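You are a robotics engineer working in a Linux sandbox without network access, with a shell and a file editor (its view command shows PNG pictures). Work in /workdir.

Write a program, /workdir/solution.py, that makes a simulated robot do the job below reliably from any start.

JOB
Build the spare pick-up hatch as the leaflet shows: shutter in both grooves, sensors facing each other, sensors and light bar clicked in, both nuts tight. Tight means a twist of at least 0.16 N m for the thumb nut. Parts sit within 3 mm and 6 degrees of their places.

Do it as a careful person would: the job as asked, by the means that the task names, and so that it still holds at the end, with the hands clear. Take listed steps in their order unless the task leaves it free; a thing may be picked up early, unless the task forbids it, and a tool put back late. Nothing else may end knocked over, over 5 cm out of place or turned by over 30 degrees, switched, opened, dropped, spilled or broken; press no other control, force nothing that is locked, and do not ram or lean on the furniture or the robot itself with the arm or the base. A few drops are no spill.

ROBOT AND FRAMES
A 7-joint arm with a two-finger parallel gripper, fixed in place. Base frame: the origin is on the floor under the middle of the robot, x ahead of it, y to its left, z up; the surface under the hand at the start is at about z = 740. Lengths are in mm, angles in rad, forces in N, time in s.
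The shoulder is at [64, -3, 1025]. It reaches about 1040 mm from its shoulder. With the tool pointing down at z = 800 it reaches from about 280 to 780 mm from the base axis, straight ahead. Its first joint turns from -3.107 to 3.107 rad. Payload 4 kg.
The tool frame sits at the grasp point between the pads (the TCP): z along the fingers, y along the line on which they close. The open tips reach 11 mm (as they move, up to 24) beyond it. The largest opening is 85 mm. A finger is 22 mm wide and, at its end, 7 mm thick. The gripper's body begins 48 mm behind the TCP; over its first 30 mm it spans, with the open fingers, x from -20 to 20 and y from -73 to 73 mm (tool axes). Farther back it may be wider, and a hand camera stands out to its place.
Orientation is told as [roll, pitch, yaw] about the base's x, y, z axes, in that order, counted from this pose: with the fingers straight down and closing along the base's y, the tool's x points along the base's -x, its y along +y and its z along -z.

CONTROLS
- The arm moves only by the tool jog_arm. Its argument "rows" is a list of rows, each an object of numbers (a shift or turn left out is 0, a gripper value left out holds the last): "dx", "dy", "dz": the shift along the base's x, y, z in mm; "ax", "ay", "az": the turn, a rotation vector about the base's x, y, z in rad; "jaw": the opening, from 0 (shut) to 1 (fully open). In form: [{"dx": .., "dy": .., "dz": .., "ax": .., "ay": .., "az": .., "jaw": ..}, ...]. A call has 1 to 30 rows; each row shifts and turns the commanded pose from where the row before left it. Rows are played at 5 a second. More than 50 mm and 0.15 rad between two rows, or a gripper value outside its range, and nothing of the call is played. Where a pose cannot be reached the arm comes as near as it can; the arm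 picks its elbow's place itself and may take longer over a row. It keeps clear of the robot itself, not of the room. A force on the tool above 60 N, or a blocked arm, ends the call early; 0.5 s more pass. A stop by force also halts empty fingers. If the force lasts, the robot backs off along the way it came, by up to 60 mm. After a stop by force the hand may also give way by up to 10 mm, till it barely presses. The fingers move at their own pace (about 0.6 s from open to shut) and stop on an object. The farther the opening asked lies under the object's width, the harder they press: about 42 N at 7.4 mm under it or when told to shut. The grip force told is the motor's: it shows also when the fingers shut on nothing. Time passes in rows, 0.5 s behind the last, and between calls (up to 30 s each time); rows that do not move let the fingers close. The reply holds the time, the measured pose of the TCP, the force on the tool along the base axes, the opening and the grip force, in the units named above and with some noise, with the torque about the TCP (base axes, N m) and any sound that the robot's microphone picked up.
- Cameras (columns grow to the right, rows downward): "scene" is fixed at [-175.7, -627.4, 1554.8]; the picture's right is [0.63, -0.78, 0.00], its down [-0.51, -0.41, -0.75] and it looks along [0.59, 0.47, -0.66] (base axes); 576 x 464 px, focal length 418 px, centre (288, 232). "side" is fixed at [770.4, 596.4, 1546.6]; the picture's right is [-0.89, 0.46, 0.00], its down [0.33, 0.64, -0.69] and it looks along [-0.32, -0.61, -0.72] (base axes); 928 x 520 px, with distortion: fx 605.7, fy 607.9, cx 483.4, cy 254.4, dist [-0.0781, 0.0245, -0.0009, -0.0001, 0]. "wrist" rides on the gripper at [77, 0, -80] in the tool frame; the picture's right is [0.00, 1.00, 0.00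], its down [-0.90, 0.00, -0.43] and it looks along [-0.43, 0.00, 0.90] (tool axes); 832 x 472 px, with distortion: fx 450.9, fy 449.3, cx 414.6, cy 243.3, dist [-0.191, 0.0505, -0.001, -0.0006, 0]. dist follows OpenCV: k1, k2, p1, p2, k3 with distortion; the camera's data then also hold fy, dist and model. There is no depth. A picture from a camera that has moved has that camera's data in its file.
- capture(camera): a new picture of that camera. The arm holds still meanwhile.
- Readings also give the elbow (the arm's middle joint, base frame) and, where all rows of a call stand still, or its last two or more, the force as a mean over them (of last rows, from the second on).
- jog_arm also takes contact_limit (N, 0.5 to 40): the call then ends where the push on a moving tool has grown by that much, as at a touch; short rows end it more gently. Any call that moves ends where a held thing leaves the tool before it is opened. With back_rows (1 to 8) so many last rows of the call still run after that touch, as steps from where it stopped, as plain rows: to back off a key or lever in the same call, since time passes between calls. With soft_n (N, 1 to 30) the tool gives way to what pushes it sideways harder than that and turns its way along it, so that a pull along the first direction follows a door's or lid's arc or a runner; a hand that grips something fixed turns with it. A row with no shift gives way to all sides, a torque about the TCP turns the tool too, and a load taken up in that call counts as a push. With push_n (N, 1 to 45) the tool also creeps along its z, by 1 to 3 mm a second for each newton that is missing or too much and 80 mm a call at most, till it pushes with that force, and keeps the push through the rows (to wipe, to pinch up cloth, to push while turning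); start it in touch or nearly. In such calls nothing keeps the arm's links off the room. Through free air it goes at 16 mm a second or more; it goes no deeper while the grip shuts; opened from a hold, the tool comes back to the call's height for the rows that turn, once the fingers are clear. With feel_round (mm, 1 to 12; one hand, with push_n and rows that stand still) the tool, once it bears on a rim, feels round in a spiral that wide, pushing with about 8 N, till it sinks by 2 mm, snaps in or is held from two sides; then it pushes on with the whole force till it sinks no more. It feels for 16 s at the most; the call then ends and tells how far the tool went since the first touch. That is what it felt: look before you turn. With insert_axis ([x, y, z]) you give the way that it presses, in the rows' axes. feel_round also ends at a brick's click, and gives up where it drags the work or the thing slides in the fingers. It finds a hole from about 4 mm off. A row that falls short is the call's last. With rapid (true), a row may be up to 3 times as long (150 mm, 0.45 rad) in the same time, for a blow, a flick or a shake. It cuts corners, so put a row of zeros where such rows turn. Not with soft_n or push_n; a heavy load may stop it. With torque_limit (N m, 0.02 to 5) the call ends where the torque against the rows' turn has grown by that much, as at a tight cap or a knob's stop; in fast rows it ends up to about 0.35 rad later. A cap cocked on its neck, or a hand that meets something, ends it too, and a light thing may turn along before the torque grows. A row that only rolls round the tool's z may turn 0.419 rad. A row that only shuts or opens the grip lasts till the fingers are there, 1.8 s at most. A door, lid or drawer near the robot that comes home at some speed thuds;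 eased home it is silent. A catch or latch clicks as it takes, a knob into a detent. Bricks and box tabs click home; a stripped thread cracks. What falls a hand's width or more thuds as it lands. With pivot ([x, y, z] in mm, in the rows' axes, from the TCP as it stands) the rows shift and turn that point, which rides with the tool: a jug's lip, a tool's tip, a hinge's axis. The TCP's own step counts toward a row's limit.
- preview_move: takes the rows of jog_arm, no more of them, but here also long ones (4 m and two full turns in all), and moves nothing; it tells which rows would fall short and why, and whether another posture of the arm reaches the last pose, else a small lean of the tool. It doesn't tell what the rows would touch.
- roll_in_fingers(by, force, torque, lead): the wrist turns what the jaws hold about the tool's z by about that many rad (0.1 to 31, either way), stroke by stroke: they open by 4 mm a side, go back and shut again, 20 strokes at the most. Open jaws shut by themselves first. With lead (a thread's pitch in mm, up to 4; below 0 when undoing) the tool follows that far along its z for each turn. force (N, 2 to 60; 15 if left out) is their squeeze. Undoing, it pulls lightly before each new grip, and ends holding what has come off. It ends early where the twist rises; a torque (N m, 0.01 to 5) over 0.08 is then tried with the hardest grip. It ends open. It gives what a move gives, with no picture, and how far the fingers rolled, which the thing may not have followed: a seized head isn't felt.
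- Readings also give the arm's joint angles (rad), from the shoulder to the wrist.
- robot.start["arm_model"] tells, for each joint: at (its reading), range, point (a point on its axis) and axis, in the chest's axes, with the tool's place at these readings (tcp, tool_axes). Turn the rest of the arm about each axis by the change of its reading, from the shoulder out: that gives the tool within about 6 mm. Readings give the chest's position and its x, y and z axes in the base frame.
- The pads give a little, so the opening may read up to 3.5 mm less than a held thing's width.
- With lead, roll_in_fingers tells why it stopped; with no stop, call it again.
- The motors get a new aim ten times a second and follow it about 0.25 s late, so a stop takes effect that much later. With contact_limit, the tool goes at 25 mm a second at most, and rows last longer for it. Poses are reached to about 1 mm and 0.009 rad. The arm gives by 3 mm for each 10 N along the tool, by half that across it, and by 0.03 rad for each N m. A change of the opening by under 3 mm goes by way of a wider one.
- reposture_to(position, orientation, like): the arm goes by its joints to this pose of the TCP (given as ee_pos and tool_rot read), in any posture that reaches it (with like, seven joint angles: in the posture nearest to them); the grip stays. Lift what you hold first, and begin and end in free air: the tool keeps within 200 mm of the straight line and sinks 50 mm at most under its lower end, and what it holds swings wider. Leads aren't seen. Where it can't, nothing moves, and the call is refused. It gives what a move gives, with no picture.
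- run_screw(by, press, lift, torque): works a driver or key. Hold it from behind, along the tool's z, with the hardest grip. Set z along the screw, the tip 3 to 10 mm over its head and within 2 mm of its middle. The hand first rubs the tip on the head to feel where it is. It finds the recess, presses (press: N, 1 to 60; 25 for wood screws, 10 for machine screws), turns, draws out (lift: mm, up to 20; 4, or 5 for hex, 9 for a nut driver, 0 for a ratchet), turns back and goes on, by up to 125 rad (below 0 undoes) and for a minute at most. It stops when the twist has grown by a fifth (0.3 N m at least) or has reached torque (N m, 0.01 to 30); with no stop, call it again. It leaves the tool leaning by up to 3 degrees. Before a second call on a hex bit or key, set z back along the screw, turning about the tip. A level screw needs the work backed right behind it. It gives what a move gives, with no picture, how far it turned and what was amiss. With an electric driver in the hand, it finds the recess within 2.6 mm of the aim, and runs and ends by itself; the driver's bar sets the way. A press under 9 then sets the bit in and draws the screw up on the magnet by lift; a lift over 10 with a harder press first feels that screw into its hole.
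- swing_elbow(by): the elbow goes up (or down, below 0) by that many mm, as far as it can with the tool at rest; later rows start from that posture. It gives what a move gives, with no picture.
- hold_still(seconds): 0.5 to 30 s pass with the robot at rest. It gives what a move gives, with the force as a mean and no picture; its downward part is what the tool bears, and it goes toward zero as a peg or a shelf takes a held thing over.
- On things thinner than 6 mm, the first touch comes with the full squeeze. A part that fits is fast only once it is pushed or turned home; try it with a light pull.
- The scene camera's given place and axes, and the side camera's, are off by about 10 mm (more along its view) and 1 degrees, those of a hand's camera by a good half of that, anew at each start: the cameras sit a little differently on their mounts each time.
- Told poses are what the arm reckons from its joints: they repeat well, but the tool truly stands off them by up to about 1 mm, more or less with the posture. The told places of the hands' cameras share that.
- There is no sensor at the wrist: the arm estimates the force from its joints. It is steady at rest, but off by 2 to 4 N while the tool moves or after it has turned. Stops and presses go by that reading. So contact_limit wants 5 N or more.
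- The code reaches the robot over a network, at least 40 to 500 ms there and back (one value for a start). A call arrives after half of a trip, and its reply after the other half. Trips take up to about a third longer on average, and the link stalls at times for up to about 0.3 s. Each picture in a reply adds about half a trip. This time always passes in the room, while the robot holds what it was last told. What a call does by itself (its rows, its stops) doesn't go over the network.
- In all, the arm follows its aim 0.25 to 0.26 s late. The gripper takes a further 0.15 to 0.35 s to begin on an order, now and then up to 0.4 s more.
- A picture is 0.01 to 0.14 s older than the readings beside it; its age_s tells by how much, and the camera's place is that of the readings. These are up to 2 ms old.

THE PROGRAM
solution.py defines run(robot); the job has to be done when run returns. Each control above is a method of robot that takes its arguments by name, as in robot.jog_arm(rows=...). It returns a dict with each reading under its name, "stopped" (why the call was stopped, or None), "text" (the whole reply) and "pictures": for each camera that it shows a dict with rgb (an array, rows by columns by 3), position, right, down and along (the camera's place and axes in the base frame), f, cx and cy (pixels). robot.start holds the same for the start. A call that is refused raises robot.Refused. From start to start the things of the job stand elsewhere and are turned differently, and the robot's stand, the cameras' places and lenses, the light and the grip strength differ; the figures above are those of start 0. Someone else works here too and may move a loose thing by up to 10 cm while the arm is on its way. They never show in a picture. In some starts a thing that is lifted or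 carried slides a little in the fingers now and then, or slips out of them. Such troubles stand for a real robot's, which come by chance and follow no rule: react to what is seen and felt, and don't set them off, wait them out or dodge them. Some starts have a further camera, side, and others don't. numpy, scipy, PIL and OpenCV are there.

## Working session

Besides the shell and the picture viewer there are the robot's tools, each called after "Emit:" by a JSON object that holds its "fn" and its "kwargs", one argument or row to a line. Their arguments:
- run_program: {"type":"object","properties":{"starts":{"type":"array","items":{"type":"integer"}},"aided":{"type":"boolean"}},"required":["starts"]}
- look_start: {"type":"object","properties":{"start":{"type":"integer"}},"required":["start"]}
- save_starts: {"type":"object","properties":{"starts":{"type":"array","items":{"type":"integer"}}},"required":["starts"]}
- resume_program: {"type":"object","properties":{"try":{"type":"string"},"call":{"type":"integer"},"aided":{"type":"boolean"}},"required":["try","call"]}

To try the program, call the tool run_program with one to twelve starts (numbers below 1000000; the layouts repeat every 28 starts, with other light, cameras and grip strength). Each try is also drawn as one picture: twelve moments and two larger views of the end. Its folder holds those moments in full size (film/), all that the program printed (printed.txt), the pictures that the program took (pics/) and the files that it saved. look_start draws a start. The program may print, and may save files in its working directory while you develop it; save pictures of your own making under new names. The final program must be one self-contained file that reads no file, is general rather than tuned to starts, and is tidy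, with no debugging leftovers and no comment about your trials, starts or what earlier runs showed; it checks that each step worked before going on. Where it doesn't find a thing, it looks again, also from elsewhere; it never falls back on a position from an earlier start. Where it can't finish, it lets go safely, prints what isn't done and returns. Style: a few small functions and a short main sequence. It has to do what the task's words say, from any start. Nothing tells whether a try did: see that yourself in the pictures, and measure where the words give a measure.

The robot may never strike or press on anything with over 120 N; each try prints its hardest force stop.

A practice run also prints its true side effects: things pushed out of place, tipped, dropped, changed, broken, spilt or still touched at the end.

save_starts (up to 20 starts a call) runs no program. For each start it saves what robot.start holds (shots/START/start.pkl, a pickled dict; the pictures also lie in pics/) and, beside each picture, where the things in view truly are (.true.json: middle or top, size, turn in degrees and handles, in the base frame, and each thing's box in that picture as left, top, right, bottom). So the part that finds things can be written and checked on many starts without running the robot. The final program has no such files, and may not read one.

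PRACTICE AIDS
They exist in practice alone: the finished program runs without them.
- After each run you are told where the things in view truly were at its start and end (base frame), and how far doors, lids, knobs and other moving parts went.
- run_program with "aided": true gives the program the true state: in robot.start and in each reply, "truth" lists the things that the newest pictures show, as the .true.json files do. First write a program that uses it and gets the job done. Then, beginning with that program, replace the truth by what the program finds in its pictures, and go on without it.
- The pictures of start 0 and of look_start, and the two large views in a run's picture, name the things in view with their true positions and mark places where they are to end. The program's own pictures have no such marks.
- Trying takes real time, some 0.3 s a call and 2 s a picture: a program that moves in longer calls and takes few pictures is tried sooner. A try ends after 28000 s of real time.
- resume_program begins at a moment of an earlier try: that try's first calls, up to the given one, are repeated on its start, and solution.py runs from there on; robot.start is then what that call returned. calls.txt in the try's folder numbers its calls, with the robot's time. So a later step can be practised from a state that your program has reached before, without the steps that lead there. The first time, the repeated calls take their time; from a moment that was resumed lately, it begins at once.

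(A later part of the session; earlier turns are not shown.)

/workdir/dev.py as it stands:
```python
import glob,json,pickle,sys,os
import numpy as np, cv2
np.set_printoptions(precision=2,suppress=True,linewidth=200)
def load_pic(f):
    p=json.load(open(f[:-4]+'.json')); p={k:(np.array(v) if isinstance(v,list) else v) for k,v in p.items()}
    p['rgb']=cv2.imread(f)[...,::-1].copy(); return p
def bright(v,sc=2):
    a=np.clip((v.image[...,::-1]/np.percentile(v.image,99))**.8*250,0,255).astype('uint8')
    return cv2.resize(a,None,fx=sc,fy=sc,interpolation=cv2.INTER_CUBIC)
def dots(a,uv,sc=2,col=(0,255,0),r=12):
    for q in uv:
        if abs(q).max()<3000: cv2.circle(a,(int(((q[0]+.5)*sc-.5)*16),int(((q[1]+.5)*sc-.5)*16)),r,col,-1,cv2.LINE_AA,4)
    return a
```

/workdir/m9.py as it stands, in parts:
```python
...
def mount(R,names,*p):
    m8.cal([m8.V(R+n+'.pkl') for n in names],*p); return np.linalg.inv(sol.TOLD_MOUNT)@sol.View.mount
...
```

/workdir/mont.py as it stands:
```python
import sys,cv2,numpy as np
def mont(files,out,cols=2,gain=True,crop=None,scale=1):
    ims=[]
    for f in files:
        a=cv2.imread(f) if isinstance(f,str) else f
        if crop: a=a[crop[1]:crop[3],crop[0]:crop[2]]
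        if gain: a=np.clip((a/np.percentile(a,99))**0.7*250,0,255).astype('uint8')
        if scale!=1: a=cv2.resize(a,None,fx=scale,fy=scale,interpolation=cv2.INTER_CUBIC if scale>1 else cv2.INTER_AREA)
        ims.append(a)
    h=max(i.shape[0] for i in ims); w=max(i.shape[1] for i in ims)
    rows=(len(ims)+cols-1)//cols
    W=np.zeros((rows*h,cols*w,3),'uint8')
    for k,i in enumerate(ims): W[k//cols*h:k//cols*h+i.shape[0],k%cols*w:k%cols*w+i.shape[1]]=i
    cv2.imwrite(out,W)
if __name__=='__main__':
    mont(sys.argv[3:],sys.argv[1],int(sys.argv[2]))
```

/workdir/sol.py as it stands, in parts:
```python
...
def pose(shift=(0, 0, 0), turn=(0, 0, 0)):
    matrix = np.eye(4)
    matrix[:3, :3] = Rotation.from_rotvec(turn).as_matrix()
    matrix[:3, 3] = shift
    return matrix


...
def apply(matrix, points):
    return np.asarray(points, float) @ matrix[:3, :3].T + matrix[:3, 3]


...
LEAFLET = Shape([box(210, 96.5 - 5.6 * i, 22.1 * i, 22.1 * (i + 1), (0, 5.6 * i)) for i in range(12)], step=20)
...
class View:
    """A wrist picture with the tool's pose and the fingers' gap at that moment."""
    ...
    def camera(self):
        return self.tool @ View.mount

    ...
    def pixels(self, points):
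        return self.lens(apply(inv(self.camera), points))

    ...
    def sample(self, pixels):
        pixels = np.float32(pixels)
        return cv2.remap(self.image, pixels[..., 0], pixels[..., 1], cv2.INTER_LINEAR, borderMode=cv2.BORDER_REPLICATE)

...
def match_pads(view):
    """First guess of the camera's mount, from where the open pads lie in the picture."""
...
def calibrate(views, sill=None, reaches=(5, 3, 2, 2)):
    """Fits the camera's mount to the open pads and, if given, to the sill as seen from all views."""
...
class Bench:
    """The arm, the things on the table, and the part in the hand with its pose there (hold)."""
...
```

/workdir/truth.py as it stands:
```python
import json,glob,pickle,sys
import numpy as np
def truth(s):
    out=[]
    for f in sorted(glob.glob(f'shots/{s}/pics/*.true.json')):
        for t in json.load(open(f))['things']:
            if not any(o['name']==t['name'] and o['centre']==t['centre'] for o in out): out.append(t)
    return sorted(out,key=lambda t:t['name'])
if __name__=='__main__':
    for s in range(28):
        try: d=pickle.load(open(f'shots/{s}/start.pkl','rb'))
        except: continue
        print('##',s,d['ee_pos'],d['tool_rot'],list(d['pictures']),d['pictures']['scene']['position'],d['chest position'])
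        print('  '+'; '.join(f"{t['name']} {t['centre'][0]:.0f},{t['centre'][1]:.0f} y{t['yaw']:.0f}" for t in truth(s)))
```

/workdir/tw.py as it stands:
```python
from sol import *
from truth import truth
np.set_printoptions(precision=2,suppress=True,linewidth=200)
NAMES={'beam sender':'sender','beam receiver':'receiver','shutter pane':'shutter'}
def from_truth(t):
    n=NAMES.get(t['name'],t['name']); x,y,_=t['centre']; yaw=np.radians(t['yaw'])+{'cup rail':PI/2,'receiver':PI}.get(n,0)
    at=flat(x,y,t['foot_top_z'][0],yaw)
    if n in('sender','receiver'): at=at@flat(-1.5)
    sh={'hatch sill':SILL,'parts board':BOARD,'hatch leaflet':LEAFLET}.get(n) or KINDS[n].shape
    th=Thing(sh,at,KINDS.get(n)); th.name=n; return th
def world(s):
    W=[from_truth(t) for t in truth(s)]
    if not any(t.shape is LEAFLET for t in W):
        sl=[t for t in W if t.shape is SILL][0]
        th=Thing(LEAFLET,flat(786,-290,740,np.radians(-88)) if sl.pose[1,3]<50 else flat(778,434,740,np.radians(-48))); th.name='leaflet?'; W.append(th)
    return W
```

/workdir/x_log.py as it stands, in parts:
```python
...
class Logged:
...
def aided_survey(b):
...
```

View /workdir/v/a.png

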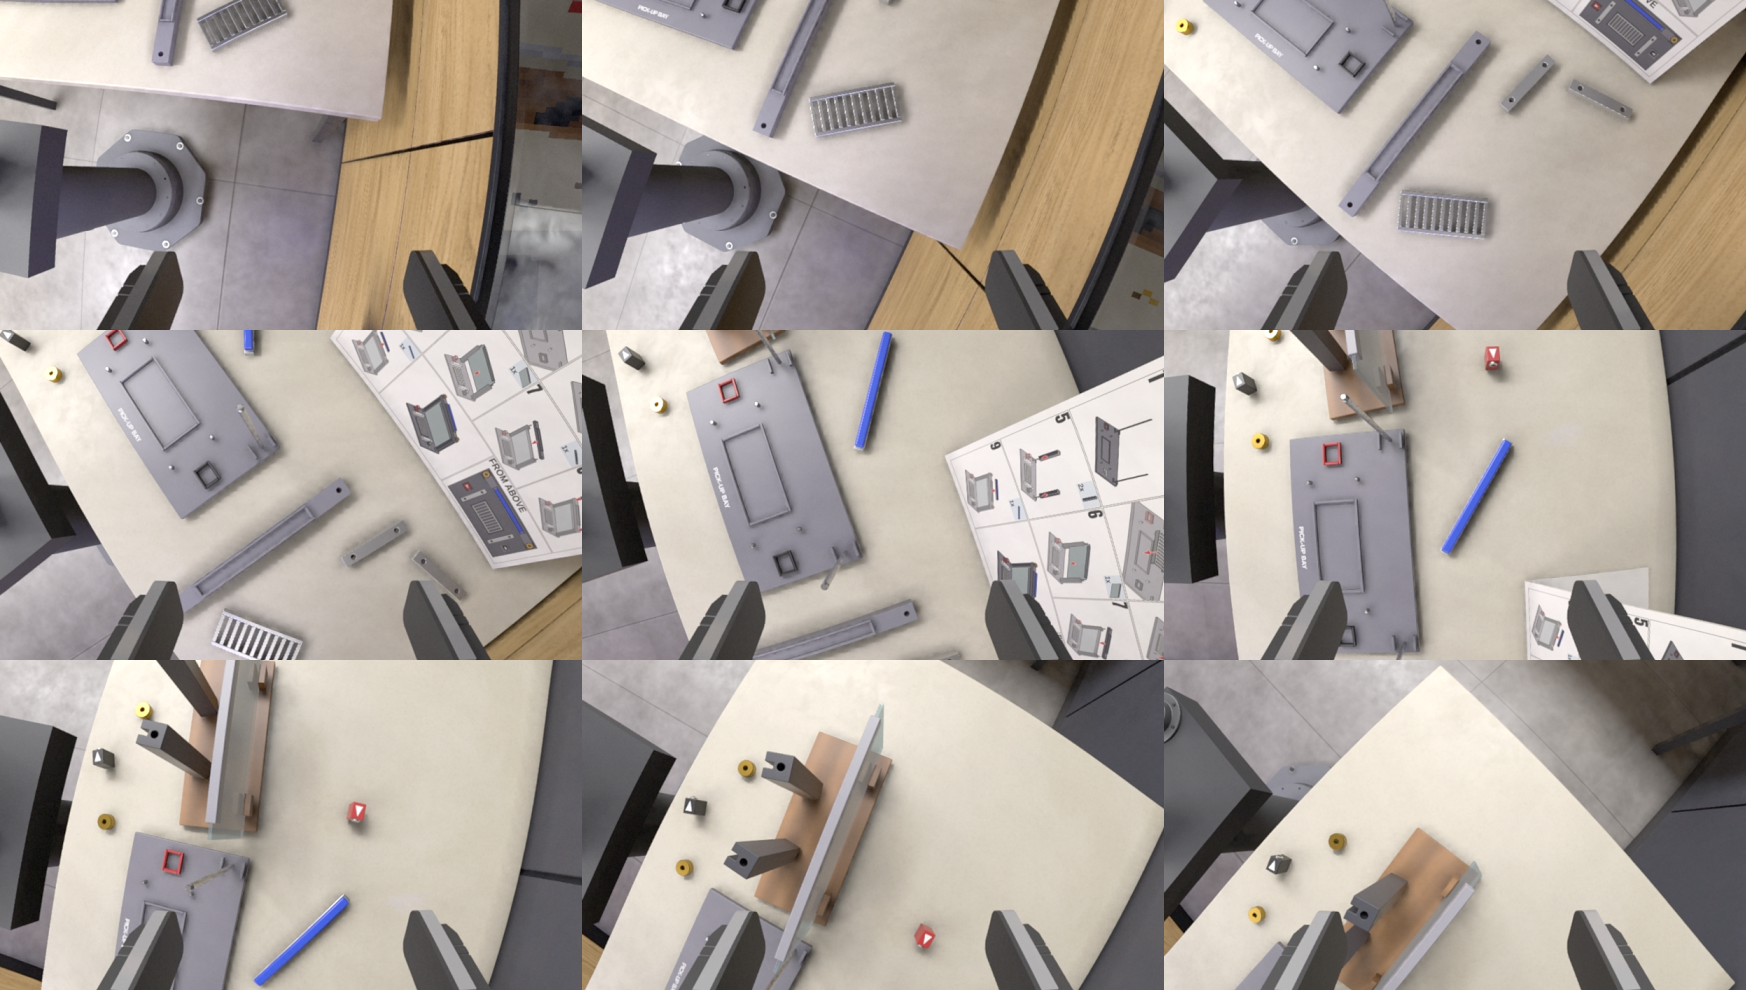

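```bash
cd /workdir && cat > x4.py <<'E'
import json
def run(robot):
    robot=Logged(robot,False); b=Bench(robot)
    aided_survey(b)
    json.dump([t for L in robot.truth.values() for t in L],open('truth.json','w'))
    print('wall',_time.time()-robot.t0,_time.strftime('%H:%M:%S'))
E
cat sol.py x_log.py x4.py > solution.py
```

```text
(no output)
```

Emit:
{"fn": "run_program", "kwargs": {
  "starts": [0,1,5,10,11,12,16,22,24,25],
  "aided": true
}}

```text
start 0: the program ran to its end; ended at 24 s after 20 calls; force stops 0; side effects: none; picture: runs/012_start0/film.png
truly, at the start (base frame, mm): hatch sill middle [601.0, -87.0, 839.0], turned 7.0 degrees; door guide middle [529.0, 255.0, 832.0], turned -180.0 degrees; cup rail middle [620.0, -514.0, 747.0], turned -156.0 degrees; door guide middle [514.0, 167.0, 832.0], turned 160.0 degrees; cup rail middle [499.0, -506.0, 747.0], turned -165.0 degrees; bay grid middle [386.0, -466.0, 746.0], turned 36.0 degrees; shutter pane middle [584.0, 200.0, 828.0], turned -100.0 degrees; head bar middle [505.0, -323.0, 751.0], turned -1.0 degrees; beam sender middle [277.0, 78.0, 756.0], turned -63.0 degrees; beam receiver middle [316.0, 207.0, 756.0], turned -104.0 degrees; thumb nut middle [335.0, -91.0, 746.0], turned 136.0 degrees; thumb nut middle [407.0, 180.0, 746.0], turned 57.0 degrees; light bar middle [423.0, -251.0, 748.0], turned -161.0 degrees; parts board middle [552.0, 206.0, 761.0], turned -100.0 degrees
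truly, at the end (base frame, mm): hatch sill middle [601.0, -87.0, 839.0], turned 7.0 degrees; door guide middle [529.0, 255.0, 832.0], turned -180.0 degrees; cup rail middle [620.0, -514.0, 747.0], turned -156.0 degrees; door guide middle [514.0, 167.0, 832.0], turned 160.0 degrees; cup rail middle [499.0, -506.0, 747.0], turned -165.0 degrees; bay grid middle [386.0, -466.0, 746.0], turned 36.0 degrees; shutter pane middle [584.0, 200.0, 828.0], turned -100.0 degrees; head bar middle [505.0, -323.0, 751.0], turned -1.0 degrees; beam sender middle [277.0, 78.0, 756.0], turned -63.0 degrees; beam receiver middle [316.0, 207.0, 756.0], turned -104.0 degrees; thumb nut middle [335.0, -91.0, 746.0], turned 136.0 degrees; thumb nut middle [407.0, 180.0, 746.0], turned 57.0 degrees; light bar middle [423.0, -251.0, 748.0], turned -161.0 degrees; parts board middle [552.0, 206.0, 761.0], turned -100.0 degrees
sill 0.8928934 0.9933567 [601.6 -88.4 740.8   1.3  -0.4 117.2] [-0.7 -0.2 -5.8  2.7 -6.8 -6.2] 15
wall 27.27760410308838 22:24:57

start 1: the program ran to its end; ended at 26 s after 20 calls; force stops 0; side effects: none; picture: runs/012_start1/film.png
truly, at the start (base frame, mm): hatch sill middle [366.0, 363.0, 839.0], turned -49.0 degrees; door guide middle [94.0, 633.0, 832.0], turned -142.0 degrees; cup rail middle [545.0, -37.0, 747.0], turned -106.0 degrees; door guide middle [135.0, 554.0, 832.0], turned -162.0 degrees; cup rail middle [693.0, -27.0, 747.0], turned -155.0 degrees; bay grid middle [726.0, 103.0, 746.0], turned -116.0 degrees; shutter pane middle [171.0, 623.0, 828.0], turned -62.0 degrees; head bar middle [512.0, 187.0, 751.0], turned 42.0 degrees; beam sender middle [501.0, 596.0, 756.0], turned 121.0 degrees; beam receiver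 middle [-11.0, 471.0, 756.0], turned -163.0 degrees; thumb nut middle [139.0, 408.0, 746.0], turned 19.0 degrees; thumb nut middle [230.0, 263.0, 746.0], turned -180.0 degrees; light bar middle [551.0, 103.0, 748.0], turned 46.0 degrees; parts board middle [142.0, 608.0, 761.0], turned -62.0 degrees
truly, at the end (base frame, mm): hatch sill middle [366.0, 363.0, 839.0], turned -49.0 degrees; door guide middle [94.0, 633.0, 832.0], turned -142.0 degrees; cup rail middle [545.0, -37.0, 747.0], turned -106.0 degrees; door guide middle [135.0, 554.0, 832.0], turned -162.0 degrees; cup rail middle [693.0, -27.0, 747.0], turned -155.0 degrees; bay grid middle [726.0, 103.0, 746.0], turned -116.0 degrees; shutter pane middle [171.0, 623.0, 828.0], turned -62.0 degrees; head bar middle [512.0, 187.0, 751.0], turned 42.0 degrees; beam sender middle [501.0, 596.0, 756.0], turned 121.0 degrees; beam receiver middle [-11.0, 471.0, 756.0], turned -163.0 degrees; thumb nut middle [139.0, 408.0, 746.0], turned 19.0 degrees; thumb nut middle [230.0, 263.0, 746.0], turned -180.0 degrees; light bar middle [551.0, 103.0, 748.0], turned 46.0 degrees; parts board middle [142.0, 608.0, 761.0], turned -62.0 degrees
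sill 0.8949734 0.96322405 [ 364.8  361.9  740.1   -0.7    1.2 -848.4] [1.1 0.3 5.7 3.3 8.  2.6] 15
wall 29.25695276260376 22:24:40

start 5: the program ran to its end; ended at 24 s after 20 calls; force stops 0; side effects: none; picture: runs/012_start5/film.png
truly, at the start (base frame, mm): hatch sill middle [396.0, 383.0, 839.0], turned 26.0 degrees; door guide middle [146.0, 698.0, 832.0], turned -123.0 degrees; cup rail middle [542.0, 88.0, 747.0], turned 57.0 degrees; door guide middle [211.0, 637.0, 832.0], turned -143.0 degrees; cup rail middle [728.0, 191.0, 747.0], turned -49.0 degrees; bay grid middle [867.0, 193.0, 746.0], turned 51.0 degrees; shutter pane middle [223.0, 714.0, 828.0], turned -43.0 degrees; head bar middle [530.0, 202.0, 751.0], turned 43.0 degrees; beam sender middle [301.0, 560.0, 756.0], turned 72.0 degrees; beam receiver middle [137.0, 408.0, 756.0], turned 143.0 degrees; thumb nut middle [210.0, 504.0, 746.0], turned -110.0 degrees; thumb nut middle [174.0, 435.0, 746.0], turned -117.0 degrees; light bar middle [620.0, 209.0, 748.0], turned 36.0 degrees
truly, at the end (base frame, mm): hatch sill middle [396.0, 383.0, 839.0], turned 26.0 degrees; door guide middle [146.0, 698.0, 832.0], turned -123.0 degrees; cup rail middle [542.0, 88.0, 747.0], turned 57.0 degrees; door guide middle [211.0, 637.0, 832.0], turned -143.0 degrees; cup rail middle [728.0, 191.0, 747.0], turned -49.0 degrees; bay grid middle [867.0, 193.0, 746.0], turned 51.0 degrees; shutter pane middle [223.0, 714.0, 828.0], turned -43.0 degrees; head bar middle [530.0, 202.0, 751.0], turned 43.0 degrees; beam sender middle [301.0, 560.0, 756.0], turned 72.0 degrees; beam receiver middle [137.0, 408.0, 756.0], turned 143.0 degrees; thumb nut middle [210.0,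 504.0, 746.0], turned -110.0 degrees; thumb nut middle [174.0, 435.0, 746.0], turned -117.0 degrees; light bar middle [620.0, 209.0, 748.0], turned 36.0 degrees; parts board middle [200.0, 690.0, 761.0], turned -43.0 degrees
sill 0.90088874 0.9994877 [396.4 382.4 740.2   0.8   1.2 447.2] [ 1.9 -2.6 -4.9  2.6  6.7 -1.6] 15
wall 25.70893883705139 22:24:38

start 10: the program ran to its end; ended at 22 s after 20 calls; force stops 0; side effects: none; picture: runs/012_start10/film.png
truly, at the start (base frame, mm): hatch sill middle [407.0, 377.0, 839.0], turned -136.0 degrees; door guide middle [205.0, 645.0, 832.0], turned -125.0 degrees; cup rail middle [742.0, 107.0, 747.0], turned -109.0 degrees; door guide middle [267.0, 582.0, 832.0], turned -145.0 degrees; cup rail middle [551.0, 307.0, 747.0], turned -154.0 degrees; bay grid middle [708.0, -36.0, 746.0], turned -29.0 degrees; shutter pane middle [281.0, 658.0, 828.0], turned -45.0 degrees; head bar middle [574.0, 199.0, 751.0], turned 48.0 degrees; beam sender middle [279.0, 439.0, 756.0], turned 144.0 degrees; beam receiver middle [88.0, 501.0, 756.0], turned -145.0 degrees; thumb nut middle [388.0, 767.0, 746.0], turned 108.0 degrees; thumb nut middle [251.0, 513.0, 746.0], turned 53.0 degrees; light bar middle [697.0, 212.0, 748.0], turned -142.0 degrees; hatch leaflet middle [779.0, 454.0, 873.0], turned -46.0 degrees
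truly, at the end (base frame, mm): hatch sill middle [407.0, 377.0, 839.0], turned -136.0 degrees; door guide middle [205.0, 645.0, 832.0], turned -125.0 degrees; cup rail middle [742.0, 107.0, 747.0], turned -109.0 degrees; door guide middle [267.0, 582.0, 832.0], turned -145.0 degrees; cup rail middle [551.0, 307.0, 747.0], turned -154.0 degrees; bay grid middle [708.0, -36.0, 746.0], turned -29.0 degrees; shutter pane middle [281.0, 658.0, 828.0], turned -45.0 degrees; head bar middle [574.0, 199.0, 751.0], turned 48.0 degrees; beam sender middle [279.0, 439.0, 756.0], turned 144.0 degrees; beam receiver middle [88.0, 501.0, 756.0], turned -145.0 degrees; thumb nut middle [388.0, 767.0, 746.0], turned 108.0 degrees; thumb nut middle [251.0, 513.0, 746.0], turned 53.0 degrees; light bar middle [697.0, 212.0, 748.0], turned -142.0 degrees; parts board middle [258.0, 635.0, 761.0], turned -45.0 degrees
sill 0.93820876 0.9931132 [  405.5   377.    739.8    -2.      1.6 -2365.9] [ 2.1  1.6 -6.7 -6.3  7.7 -9.1] 15
wall 25.52036690711975 22:24:18

start 11: the program ran to its end; ended at 24 s after 20 calls; force stops 0; side effects: none; picture: runs/012_start11/film.png
truly, at the start (base frame, mm): hatch sill middle [481.0, -94.0, 839.0], turned -87.0 degrees; door guide middle [508.0, 292.0, 832.0], turned -180.0 degrees; cup rail middle [481.0, -605.0, 747.0], turned -30.0 degrees; door guide middle [493.0, 205.0, 832.0], turned 160.0 degrees; cup rail middle [517.0, -457.0, 747.0], turned -107.0 degrees; bay grid middle [382.0, -508.0, 746.0], turned -175.0 degrees; shutter pane middle [563.0, 238.0, 828.0], turned -100.0 degrees; head bar middle [477.0, -293.0, 751.0], turned 178.0 degrees; beam sender middle [404.0, 120.0, 756.0], turned 59.0 degrees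; beam receiver middle [404.0, 369.0, 756.0], turned 18.0 degrees; thumb nut middle [372.0, 228.0, 746.0], turned 89.0 degrees; thumb nut middle [273.0, -10.0, 746.0], turned -55.0 degrees; light bar middle [348.0, -385.0, 748.0], turned -152.0 degrees; parts board middle [531.0, 243.0, 761.0], turned -100.0 degrees
truly, at the end (base frame, mm): hatch sill middle [481.0, -94.0, 839.0], turned -87.0 degrees; door guide middle [508.0, 292.0, 832.0], turned -180.0 degrees; cup rail middle [481.0, -605.0, 747.0], turned -30.0 degrees; door guide middle [493.0, 205.0, 832.0], turned 160.0 degrees; cup rail middle [517.0, -457.0, 747.0], turned -107.0 degrees; bay grid middle [382.0, -508.0, 746.0], turned -175.0 degrees; shutter pane middle [563.0, 238.0, 828.0], turned -100.0 degrees; head bar middle [477.0, -293.0, 751.0], turned 178.0 degrees; beam sender middle [404.0, 120.0, 756.0], turned 59.0 degrees; beam receiver middle [404.0, 369.0, 756.0], turned 18.0 degrees; thumb nut middle [372.0, 228.0, 746.0], turned 89.0 degrees; thumb nut middle [273.0, -10.0, 746.0], turned -55.0 degrees; light bar middle [348.0, -385.0, 748.0], turned -152.0 degrees
sill 0.8973548 0.9948718 [  479.4   -94.6   740.     -1.1     2.2 -1525.2] [-2.5  6.3  0.9 -2.4 -3.2 -4.5] 15
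wall 27.07197093963623 22:24:19

start 12: the program crashed; ended at 26 s after 20 calls; force stops 0; side effects: none; picture: runs/012_start12/film.png
truly, at the start (base frame, mm): hatch sill middle [517.0, 324.0, 839.0], turned -129.0 degrees; door guide middle [228.0, 569.0, 832.0], turned -99.0 degrees; cup rail middle [674.0, 259.0, 747.0], turned -23.0 degrees; door guide middle [312.0, 541.0, 832.0], turned -119.0 degrees; cup rail middle [845.0, 111.0, 747.0], turned 51.0 degrees; bay grid middle [745.0, 8.0, 746.0], turned 114.0 degrees; shutter pane middle [290.0, 616.0, 828.0], turned -19.0 degrees; head bar middle [658.0, 153.0, 751.0], turned 47.0 degrees; beam sender middle [363.0, 405.0, 756.0], turned 95.0 degrees; beam receiver middle [202.0, 432.0, 756.0], turned 109.0 degrees; thumb nut middle [257.0, 374.0, 746.0], turned 49.0 degrees; thumb nut middle [542.0, 535.0, 746.0], turned 70.0 degrees; light bar middle [755.0, 169.0, 748.0], turned 39.0 degrees; parts board middle [280.0, 584.0, 761.0], turned -19.0 degrees
truly, at the end (base frame, mm): hatch sill middle [517.0, 324.0, 839.0], turned -129.0 degrees; door guide middle [228.0, 569.0, 832.0], turned -99.0 degrees; cup rail middle [674.0, 259.0, 747.0], turned -23.0 degrees; door guide middle [312.0, 541.0, 832.0], turned -119.0 degrees; cup rail middle [845.0, 111.0, 747.0], turned 51.0 degrees; bay grid middle [745.0, 8.0, 746.0], turned 114.0 degrees; shutter pane middle [290.0, 616.0, 828.0], turned -19.0 degrees; head bar middle [658.0, 153.0, 751.0], turned 47.0 degrees; beam sender middle [363.0, 405.0, 756.0], turned 95.0 degrees; beam receiver middle [202.0, 432.0, 756.0], turned 109.0 degrees; thumb nut middle [257.0, 374.0, 746.0], turned 49.0 degrees; thumb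 nut middle [542.0, 535.0, 746.0], turned 70.0 degrees; light bar middle [755.0, 169.0, 748.0], turned 39.0 degrees; parts board middle [280.0, 584.0, 761.0], turned -19.0 degrees
Traceback (most recent call last):
  File "solution.py", line 784, in run
    aided_survey(b)
    ~~~~~~~~~~~~^^^
  File "solution.py", line 767, in aided_survey
    b.things=[from_truth(t) for L in arm.robot.truth.values() for t in L]
              ~~~~~~~~~~^^^
  File "solution.py", line 753, in from_truth
    sh={'hatch sill':SILL,'parts board':BOARD,'hatch leaflet':LEAFLET}.get(n) or KINDS[n].shape
                                                                                 ~~~~~^^^
KeyError: 'large paper cup'

start 16: the program ran to its end; ended at 29 s after 20 calls; force stops 0; side effects: none; picture: runs/012_start16/film.png
truly, at the start (base frame, mm): hatch sill middle [579.0, -71.0, 839.0], turned -6.0 degrees; door guide middle [592.0, 307.0, 832.0], turned -155.0 degrees; cup rail middle [417.0, -216.0, 747.0], turned 82.0 degrees; door guide middle [616.0, 221.0, 832.0], turned -175.0 degrees; cup rail middle [720.0, -419.0, 747.0], turned 0.0 degrees; bay grid middle [425.0, -455.0, 746.0], turned 107.0 degrees; shutter pane middle [666.0, 280.0, 828.0], turned -75.0 degrees; head bar middle [537.0, -271.0, 751.0], turned 2.0 degrees; beam sender middle [791.0, 47.0, 756.0], turned -48.0 degrees; beam receiver middle [372.0, -7.0, 756.0], turned 79.0 degrees; thumb nut middle [488.0, 101.0, 746.0], turned 75.0 degrees; thumb nut middle [437.0, 133.0, 746.0], turned 16.0 degrees; light bar middle [612.0, -413.0, 748.0], turned 91.0 degrees
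truly, at the end (base frame, mm): hatch sill middle [579.0, -71.0, 839.0], turned -6.0 degrees; door guide middle [592.0, 307.0, 832.0], turned -155.0 degrees; cup rail middle [417.0, -216.0, 747.0], turned 82.0 degrees; door guide middle [616.0, 221.0, 832.0], turned -175.0 degrees; cup rail middle [720.0, -419.0, 747.0], turned 0.0 degrees; bay grid middle [425.0, -455.0, 746.0], turned 107.0 degrees; shutter pane middle [666.0, 280.0, 828.0], turned -75.0 degrees; head bar middle [537.0, -271.0, 751.0], turned 2.0 degrees; beam sender middle [791.0, 47.0, 756.0], turned -48.0 degrees; beam receiver middle [372.0, -7.0, 756.0], turned 79.0 degrees; thumb nut middle [488.0, 101.0, 746.0], turned 75.0 degrees; thumb nut middle [437.0, 133.0, 746.0], turned 16.0 degrees; light bar middle [612.0, -413.0, 748.0], turned 91.0 degrees
sill 0.86813277 0.9948718 [ 579.5  -71.1  740.2    2.7    0.2 -104.2] [ 1.2 -3.  -7.1 -6.6 -1.4 -0.2] 15
wall 27.57170534133911 22:24:58

start 22: the program ran to its end; ended at 27 s after 20 calls; force stops 0; side effects: none; picture: runs/012_start22/film.png
truly, at the start (base frame, mm): hatch sill middle [481.0, 251.0, 839.0], turned -111.0 degrees; door guide middle [269.0, 648.0, 832.0], turned -145.0 degrees; cup rail middle [728.0, -137.0, 747.0], turned -4.0 degrees; door guide middle [307.0, 567.0, 832.0], turned -165.0 degrees; cup rail middle [669.0, 401.0, 747.0], turned 47.0 degrees; bay grid middle [629.0, -20.0, 746.0], turned 49.0 degrees; shutter pane middle [346.0, 635.0, 828.0], turned -65.0 degrees; head bar middle [680.0, 131.0, 751.0], turned 45.0 degrees; beam sender middle [567.0, 557.0, 756.0], turned -153.0 degrees; beam receiver middle [432.0, 491.0, 756.0], turned -100.0 degrees; thumb nut middle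 [311.0, 360.0, 746.0], turned 176.0 degrees; thumb nut middle [156.0, 446.0, 746.0], turned -126.0 degrees; light bar middle [821.0, 28.0, 748.0], turned -25.0 degrees; parts board middle [316.0, 621.0, 761.0], turned -65.0 degrees
truly, at the end (base frame, mm): hatch sill middle [481.0, 251.0, 839.0], turned -111.0 degrees; door guide middle [269.0, 648.0, 832.0], turned -145.0 degrees; cup rail middle [728.0, -137.0, 747.0], turned -4.0 degrees; door guide middle [307.0, 567.0, 832.0], turned -165.0 degrees; cup rail middle [669.0, 401.0, 747.0], turned 47.0 degrees; bay grid middle [629.0, -20.0, 746.0], turned 49.0 degrees; shutter pane middle [346.0, 635.0, 828.0], turned -65.0 degrees; head bar middle [680.0, 131.0, 751.0], turned 45.0 degrees; beam sender middle [567.0, 557.0, 756.0], turned -153.0 degrees; beam receiver middle [432.0, 491.0, 756.0], turned -100.0 degrees; thumb nut middle [311.0, 360.0, 746.0], turned 176.0 degrees; thumb nut middle [156.0, 446.0, 746.0], turned -126.0 degrees; light bar middle [821.0, 28.0, 748.0], turned -25.0 degrees
sill 0.91581434 0.9968955 [  481.7   253.1   740.2     1.1     1.8 -1941.3] [-0.1 -2.4 -3.8 -4.9  0.9  3.2] 15
wall 28.163710117340088 22:24:40

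start 24: the program crashed; ended at 36 s after 20 calls; force stops 0; side effects: none; picture: runs/012_start24/film.png
truly, at the start (base frame, mm): hatch sill middle [596.0, 275.0, 839.0], turned 46.0 degrees; door guide middle [378.0, 554.0, 832.0], turned -140.0 degrees; cup rail middle [670.0, 148.0, 747.0], turned -67.0 degrees; door guide middle [422.0, 477.0, 832.0], turned -160.0 degrees; cup rail middle [879.0, 67.0, 747.0], turned -146.0 degrees; bay grid middle [737.0, -71.0, 746.0], turned 133.0 degrees; shutter pane middle [455.0, 548.0, 828.0], turned -60.0 degrees; head bar middle [906.0, 196.0, 751.0], turned 130.0 degrees; beam sender middle [293.0, 394.0, 756.0], turned -66.0 degrees; beam receiver middle [324.0, 329.0, 756.0], turned 100.0 degrees; thumb nut middle [353.0, 384.0, 746.0], turned -90.0 degrees; thumb nut middle [212.0, 550.0, 746.0], turned 89.0 degrees; light bar middle [766.0, 52.0, 748.0], turned -37.0 degrees
truly, at the end (base frame, mm): hatch sill middle [596.0, 275.0, 839.0], turned 46.0 degrees; door guide middle [378.0, 554.0, 832.0], turned -140.0 degrees; cup rail middle [670.0, 148.0, 747.0], turned -67.0 degrees; door guide middle [422.0, 477.0, 832.0], turned -160.0 degrees; cup rail middle [879.0, 67.0, 747.0], turned -146.0 degrees; bay grid middle [737.0, -71.0, 746.0], turned 133.0 degrees; shutter pane middle [455.0, 548.0, 828.0], turned -60.0 degrees; head bar middle [906.0, 196.0, 751.0], turned 130.0 degrees; beam sender middle [293.0, 394.0, 756.0], turned -66.0 degrees; beam receiver middle [324.0, 329.0, 756.0], turned 100.0 degrees; thumb nut middle [353.0, 384.0, 746.0], turned -90.0 degrees; thumb nut middle [212.0, 550.0, 746.0], turned 89.0 degrees; light bar middle [766.0, 52.0, 748.0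], turned -37.0 degrees
Traceback (most recent call last):
  File "solution.py", line 784, in run
    aided_survey(b)
    ~~~~~~~~~~~~^^^
  File "solution.py", line 767, in aided_survey
    b.things=[from_truth(t) for L in arm.robot.truth.values() for t in L]
              ~~~~~~~~~~^^^
  File "solution.py", line 753, in from_truth
    sh={'hatch sill':SILL,'parts board':BOARD,'hatch leaflet':LEAFLET}.get(n) or KINDS[n].shape
                                                                                 ~~~~~^^^
KeyError: 'large paper cup'

start 25: the program crashed; ended at 26 s after 20 calls; force stops 0; side effects: none; picture: runs/012_start25/film.png
truly, at the start (base frame, mm): hatch sill middle [464.0, 263.0, 839.0], turned 124.0 degrees; door guide middle [234.0, 593.0, 832.0], turned -127.0 degrees; cup rail middle [806.0, 81.0, 747.0], turned -48.0 degrees; door guide middle [294.0, 528.0, 832.0], turned -147.0 degrees; cup rail middle [767.0, -56.0, 747.0], turned -70.0 degrees; bay grid middle [891.0, 26.0, 746.0], turned 137.0 degrees; shutter pane middle [312.0, 604.0, 828.0], turned -47.0 degrees; head bar middle [853.0, 184.0, 751.0], turned -44.0 degrees; beam sender middle [237.0, 494.0, 756.0], turned -43.0 degrees; beam receiver middle [643.0, 415.0, 756.0], turned 165.0 degrees; thumb nut middle [449.0, 603.0, 746.0], turned 149.0 degrees; thumb nut middle [291.0, 226.0, 746.0], turned -96.0 degrees; light bar middle [693.0, 135.0, 748.0], turned 71.0 degrees
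truly, at the end (base frame, mm): hatch sill middle [464.0, 263.0, 839.0], turned 124.0 degrees; door guide middle [234.0, 593.0, 832.0], turned -127.0 degrees; cup rail middle [806.0, 81.0, 747.0], turned -48.0 degrees; door guide middle [294.0, 528.0, 832.0], turned -147.0 degrees; cup rail middle [767.0, -56.0, 747.0], turned -70.0 degrees; bay grid middle [891.0, 26.0, 746.0], turned 137.0 degrees; shutter pane middle [312.0, 604.0, 828.0], turned -47.0 degrees; head bar middle [853.0, 184.0, 751.0], turned -44.0 degrees; beam sender middle [237.0, 494.0, 756.0], turned -43.0 degrees; beam receiver middle [643.0, 415.0, 756.0], turned 165.0 degrees; thumb nut middle [449.0, 603.0, 746.0], turned 149.0 degrees; thumb nut middle [291.0, 226.0, 746.0], turned -96.0 degrees; light bar middle [693.0, 135.0, 748.0], turned 71.0 degrees; parts board middle [287.0, 581.0, 761.0], turned -47.0 degrees
Traceback (most recent call last):
  File "solution.py", line 784, in run
    aided_survey(b)
    ~~~~~~~~~~~~^^^
  File "solution.py", line 767, in aided_survey
    b.things=[from_truth(t) for L in arm.robot.truth.values() for t in L]
              ~~~~~~~~~~^^^
  File "solution.py", line 753, in from_truth
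    sh={'hatch sill':SILL,'parts board':BOARD,'hatch leaflet':LEAFLET}.get(n) or KINDS[n].shape
                                                                                 ~~~~~^^^
KeyError: 'large paper cup'
```

```bash
cd /workdir; for d in $(ls -d runs/* | tail -10); do echo $d $(cat $d/printed.txt | cut -c1-150); done
```

```text
runs/012_start0 sill 0.8928934 0.9933567 [601.6 -88.4 740.8 1.3 -0.4 117.2] [-0.7 -0.2 -5.8 2.7 -6.8 -6.2] 15 wall 27.27760410308838 22:24:57
runs/012_start1 sill 0.8949734 0.96322405 [ 364.8 361.9 740.1 -0.7 1.2 -848.4] [1.1 0.3 5.7 3.3 8. 2.6] 15 wall 29.25695276260376 22:24:40
runs/012_start10 sill 0.93820876 0.9931132 [ 405.5 377. 739.8 -2. 1.6 -2365.9] [ 2.1 1.6 -6.7 -6.3 7.7 -9.1] 15 wall 25.52036690711975 22:24:18
runs/012_start11 sill 0.8973548 0.9948718 [ 479.4 -94.6 740. -1.1 2.2 -1525.2] [-2.5 6.3 0.9 -2.4 -3.2 -4.5] 15 wall 27.07197093963623 22:24:19
runs/012_start16 sill 0.86813277 0.9948718 [ 579.5 -71.1 740.2 2.7 0.2 -104.2] [ 1.2 -3. -7.1 -6.6 -1.4 -0.2] 15 wall 27.57170534133911 22:24:58
runs/012_start22 sill 0.91581434 0.9968955 [ 481.7 253.1 740.2 1.1 1.8 -1941.3] [-0.1 -2.4 -3.8 -4.9 0.9 3.2] 15 wall 28.163710117340088 22:24:40
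runs/012_start5 sill 0.90088874 0.9994877 [396.4 382.4 740.2 0.8 1.2 447.2] [ 1.9 -2.6 -4.9 2.6 6.7 -1.6] 15 wall 25.70893883705139 22:24:38
```

```bash
cd /workdir && python - <<'E'
from mont import mont
import glob,json
f=sorted(glob.glob('runs/012_start24/pics/*wrist.png'))
g=sorted(glob.glob('runs/012_start25/pics/*wrist.png'))
mont(f[1:7]+g[1:4]+g[4:7],'v/a.png',3,True,None,0.7)
for d in sorted(glob.glob('runs/012*/truth.json')):
    print(d,[(t['centre'],t['yaw'],t['size']) for t in json.load(open(d)) if t['name']=='hatch leaflet'])
E
ls runs/012_start24/pics | head
```

```text
runs/012_start0/truth.json [([790.0, -451.0, 873.0], -94.0, [420.0, 193.0, 265.0])]
runs/012_start1/truth.json [([751.0, 421.0, 873.0], -51.0, [420.0, 193.0, 265.0])]
runs/012_start10/truth.json [([779.0, 454.0, 873.0], -46.0, [420.0, 193.0, 265.0])]
runs/012_start11/truth.json [([819.0, -325.0, 873.0], -89.0, [420.0, 193.0, 265.0])]
runs/012_start16/truth.json [([899.0, -268.0, 873.0], -88.0, [420.0, 193.0, 265.0])]
runs/012_start22/truth.json [([879.0, 386.0, 873.0], -49.0, [420.0, 193.0, 265.0])]
runs/012_start5/truth.json [([752.0, 487.0, 873.0], -52.0, [420.0, 193.0, 265.0])]
000_scene.json
000_scene.png
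000_side.json
000_side.png
000_wrist.json
000_wrist.png
005_wrist.json
005_wrist.png
007_wrist.json
007_wrist.png
```

View /workdir/v/a.png

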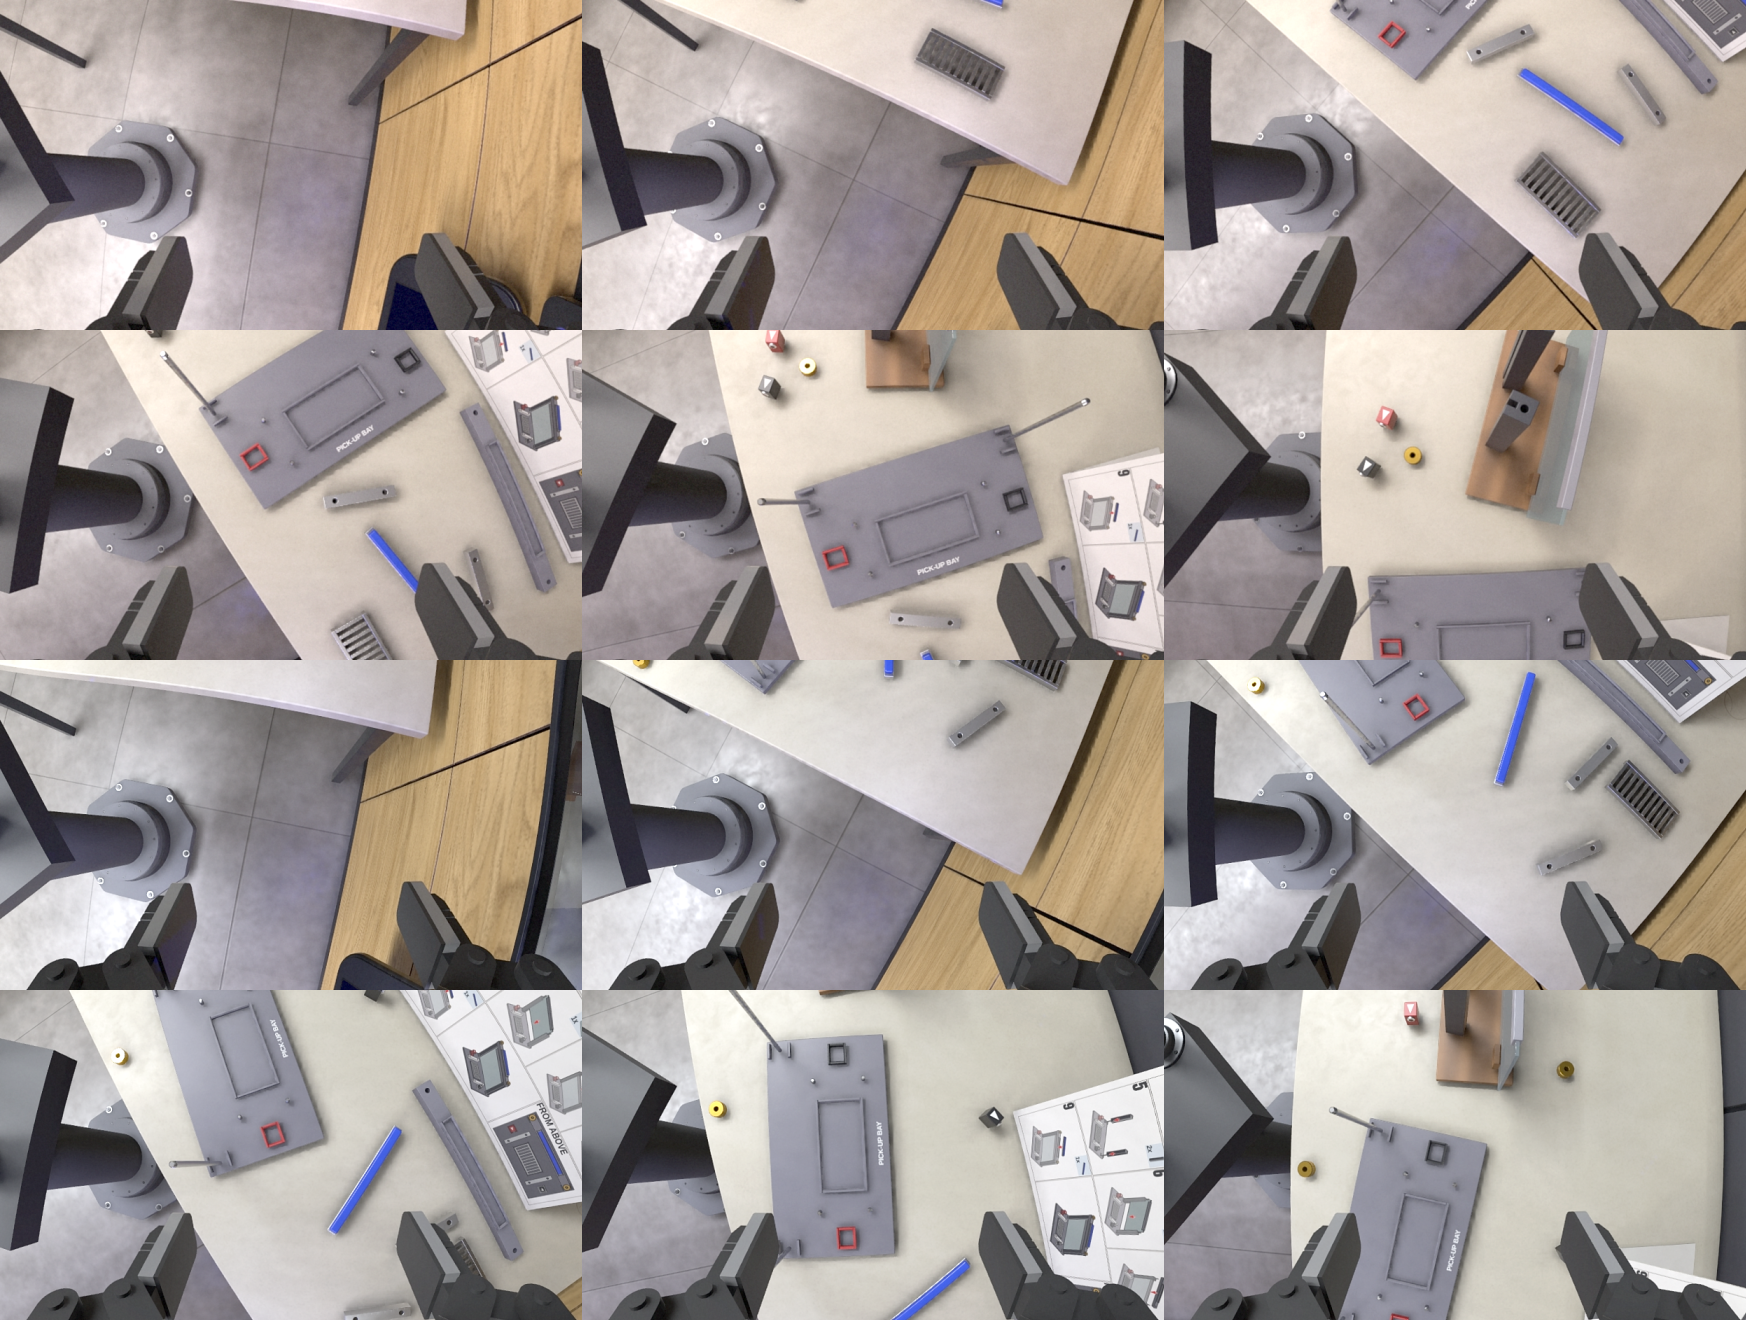

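```bash
cd /workdir && cat > ds.py <<'E'
from tw import *
from dev import *
import json,re
def survey_views(d,n=9):
    f=sorted(glob.glob(f'{d}/pics/*wrist.png'))[1:n+1]
    V=[View(load_pic(x),85.0) for x in f]
    c=f'{d}/mount.npy'
    if os.path.exists(c): View.mount=np.load(c)
    else: View.mount=match_pads(V[0]); calibrate(V); np.save(c,View.mount)
    return V
def true_world(d):
    s=int(d.split('start')[1])%28
    T=json.load(open(f'{d}/truth.json')) if os.path.exists(f'{d}/truth.json') else truth(s)
    return [from_truth(t) for t in T]
E
cat > t4.py <<'E'
from ds import *
from mont import mont
out=[]
for d in ('runs/009_start13','runs/012_start1','runs/012_start11'):
    V=survey_views(d); L=[t for t in true_world(d) if t.shape is LEAFLET][0]
    v=sorted(V,key=lambda v:norm(v.camera[:2,3]-L.pose[:2,3]))[:2]
    u,w=np.meshgrid(np.arange(-230,230,.5),np.arange(240,-20,-.5))
    a=np.radians(27)
    P=apply(L.pose,np.dstack([u,-96.5+w*np.sin(a),w*np.cos(a)]))
    for x in v:
        im=np.clip(x.sample(x.pixels(P))[...,::-1],0,255).astype('uint8').copy()
        for k in range(0,240,20): cv2.putText(im,str(k),(0,int((240-k)*2)),0,.4,(0,0,255)); im[int((240-k)*2)-1,:45]=(0,0,255)
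        for k in range(-210,211,35): im[-45:,(k+230)*2]=(0,0,255)
        out.append(im)
mont(out,'v/a.png',2)
E
python t4.py
```

```text
(no output)
```

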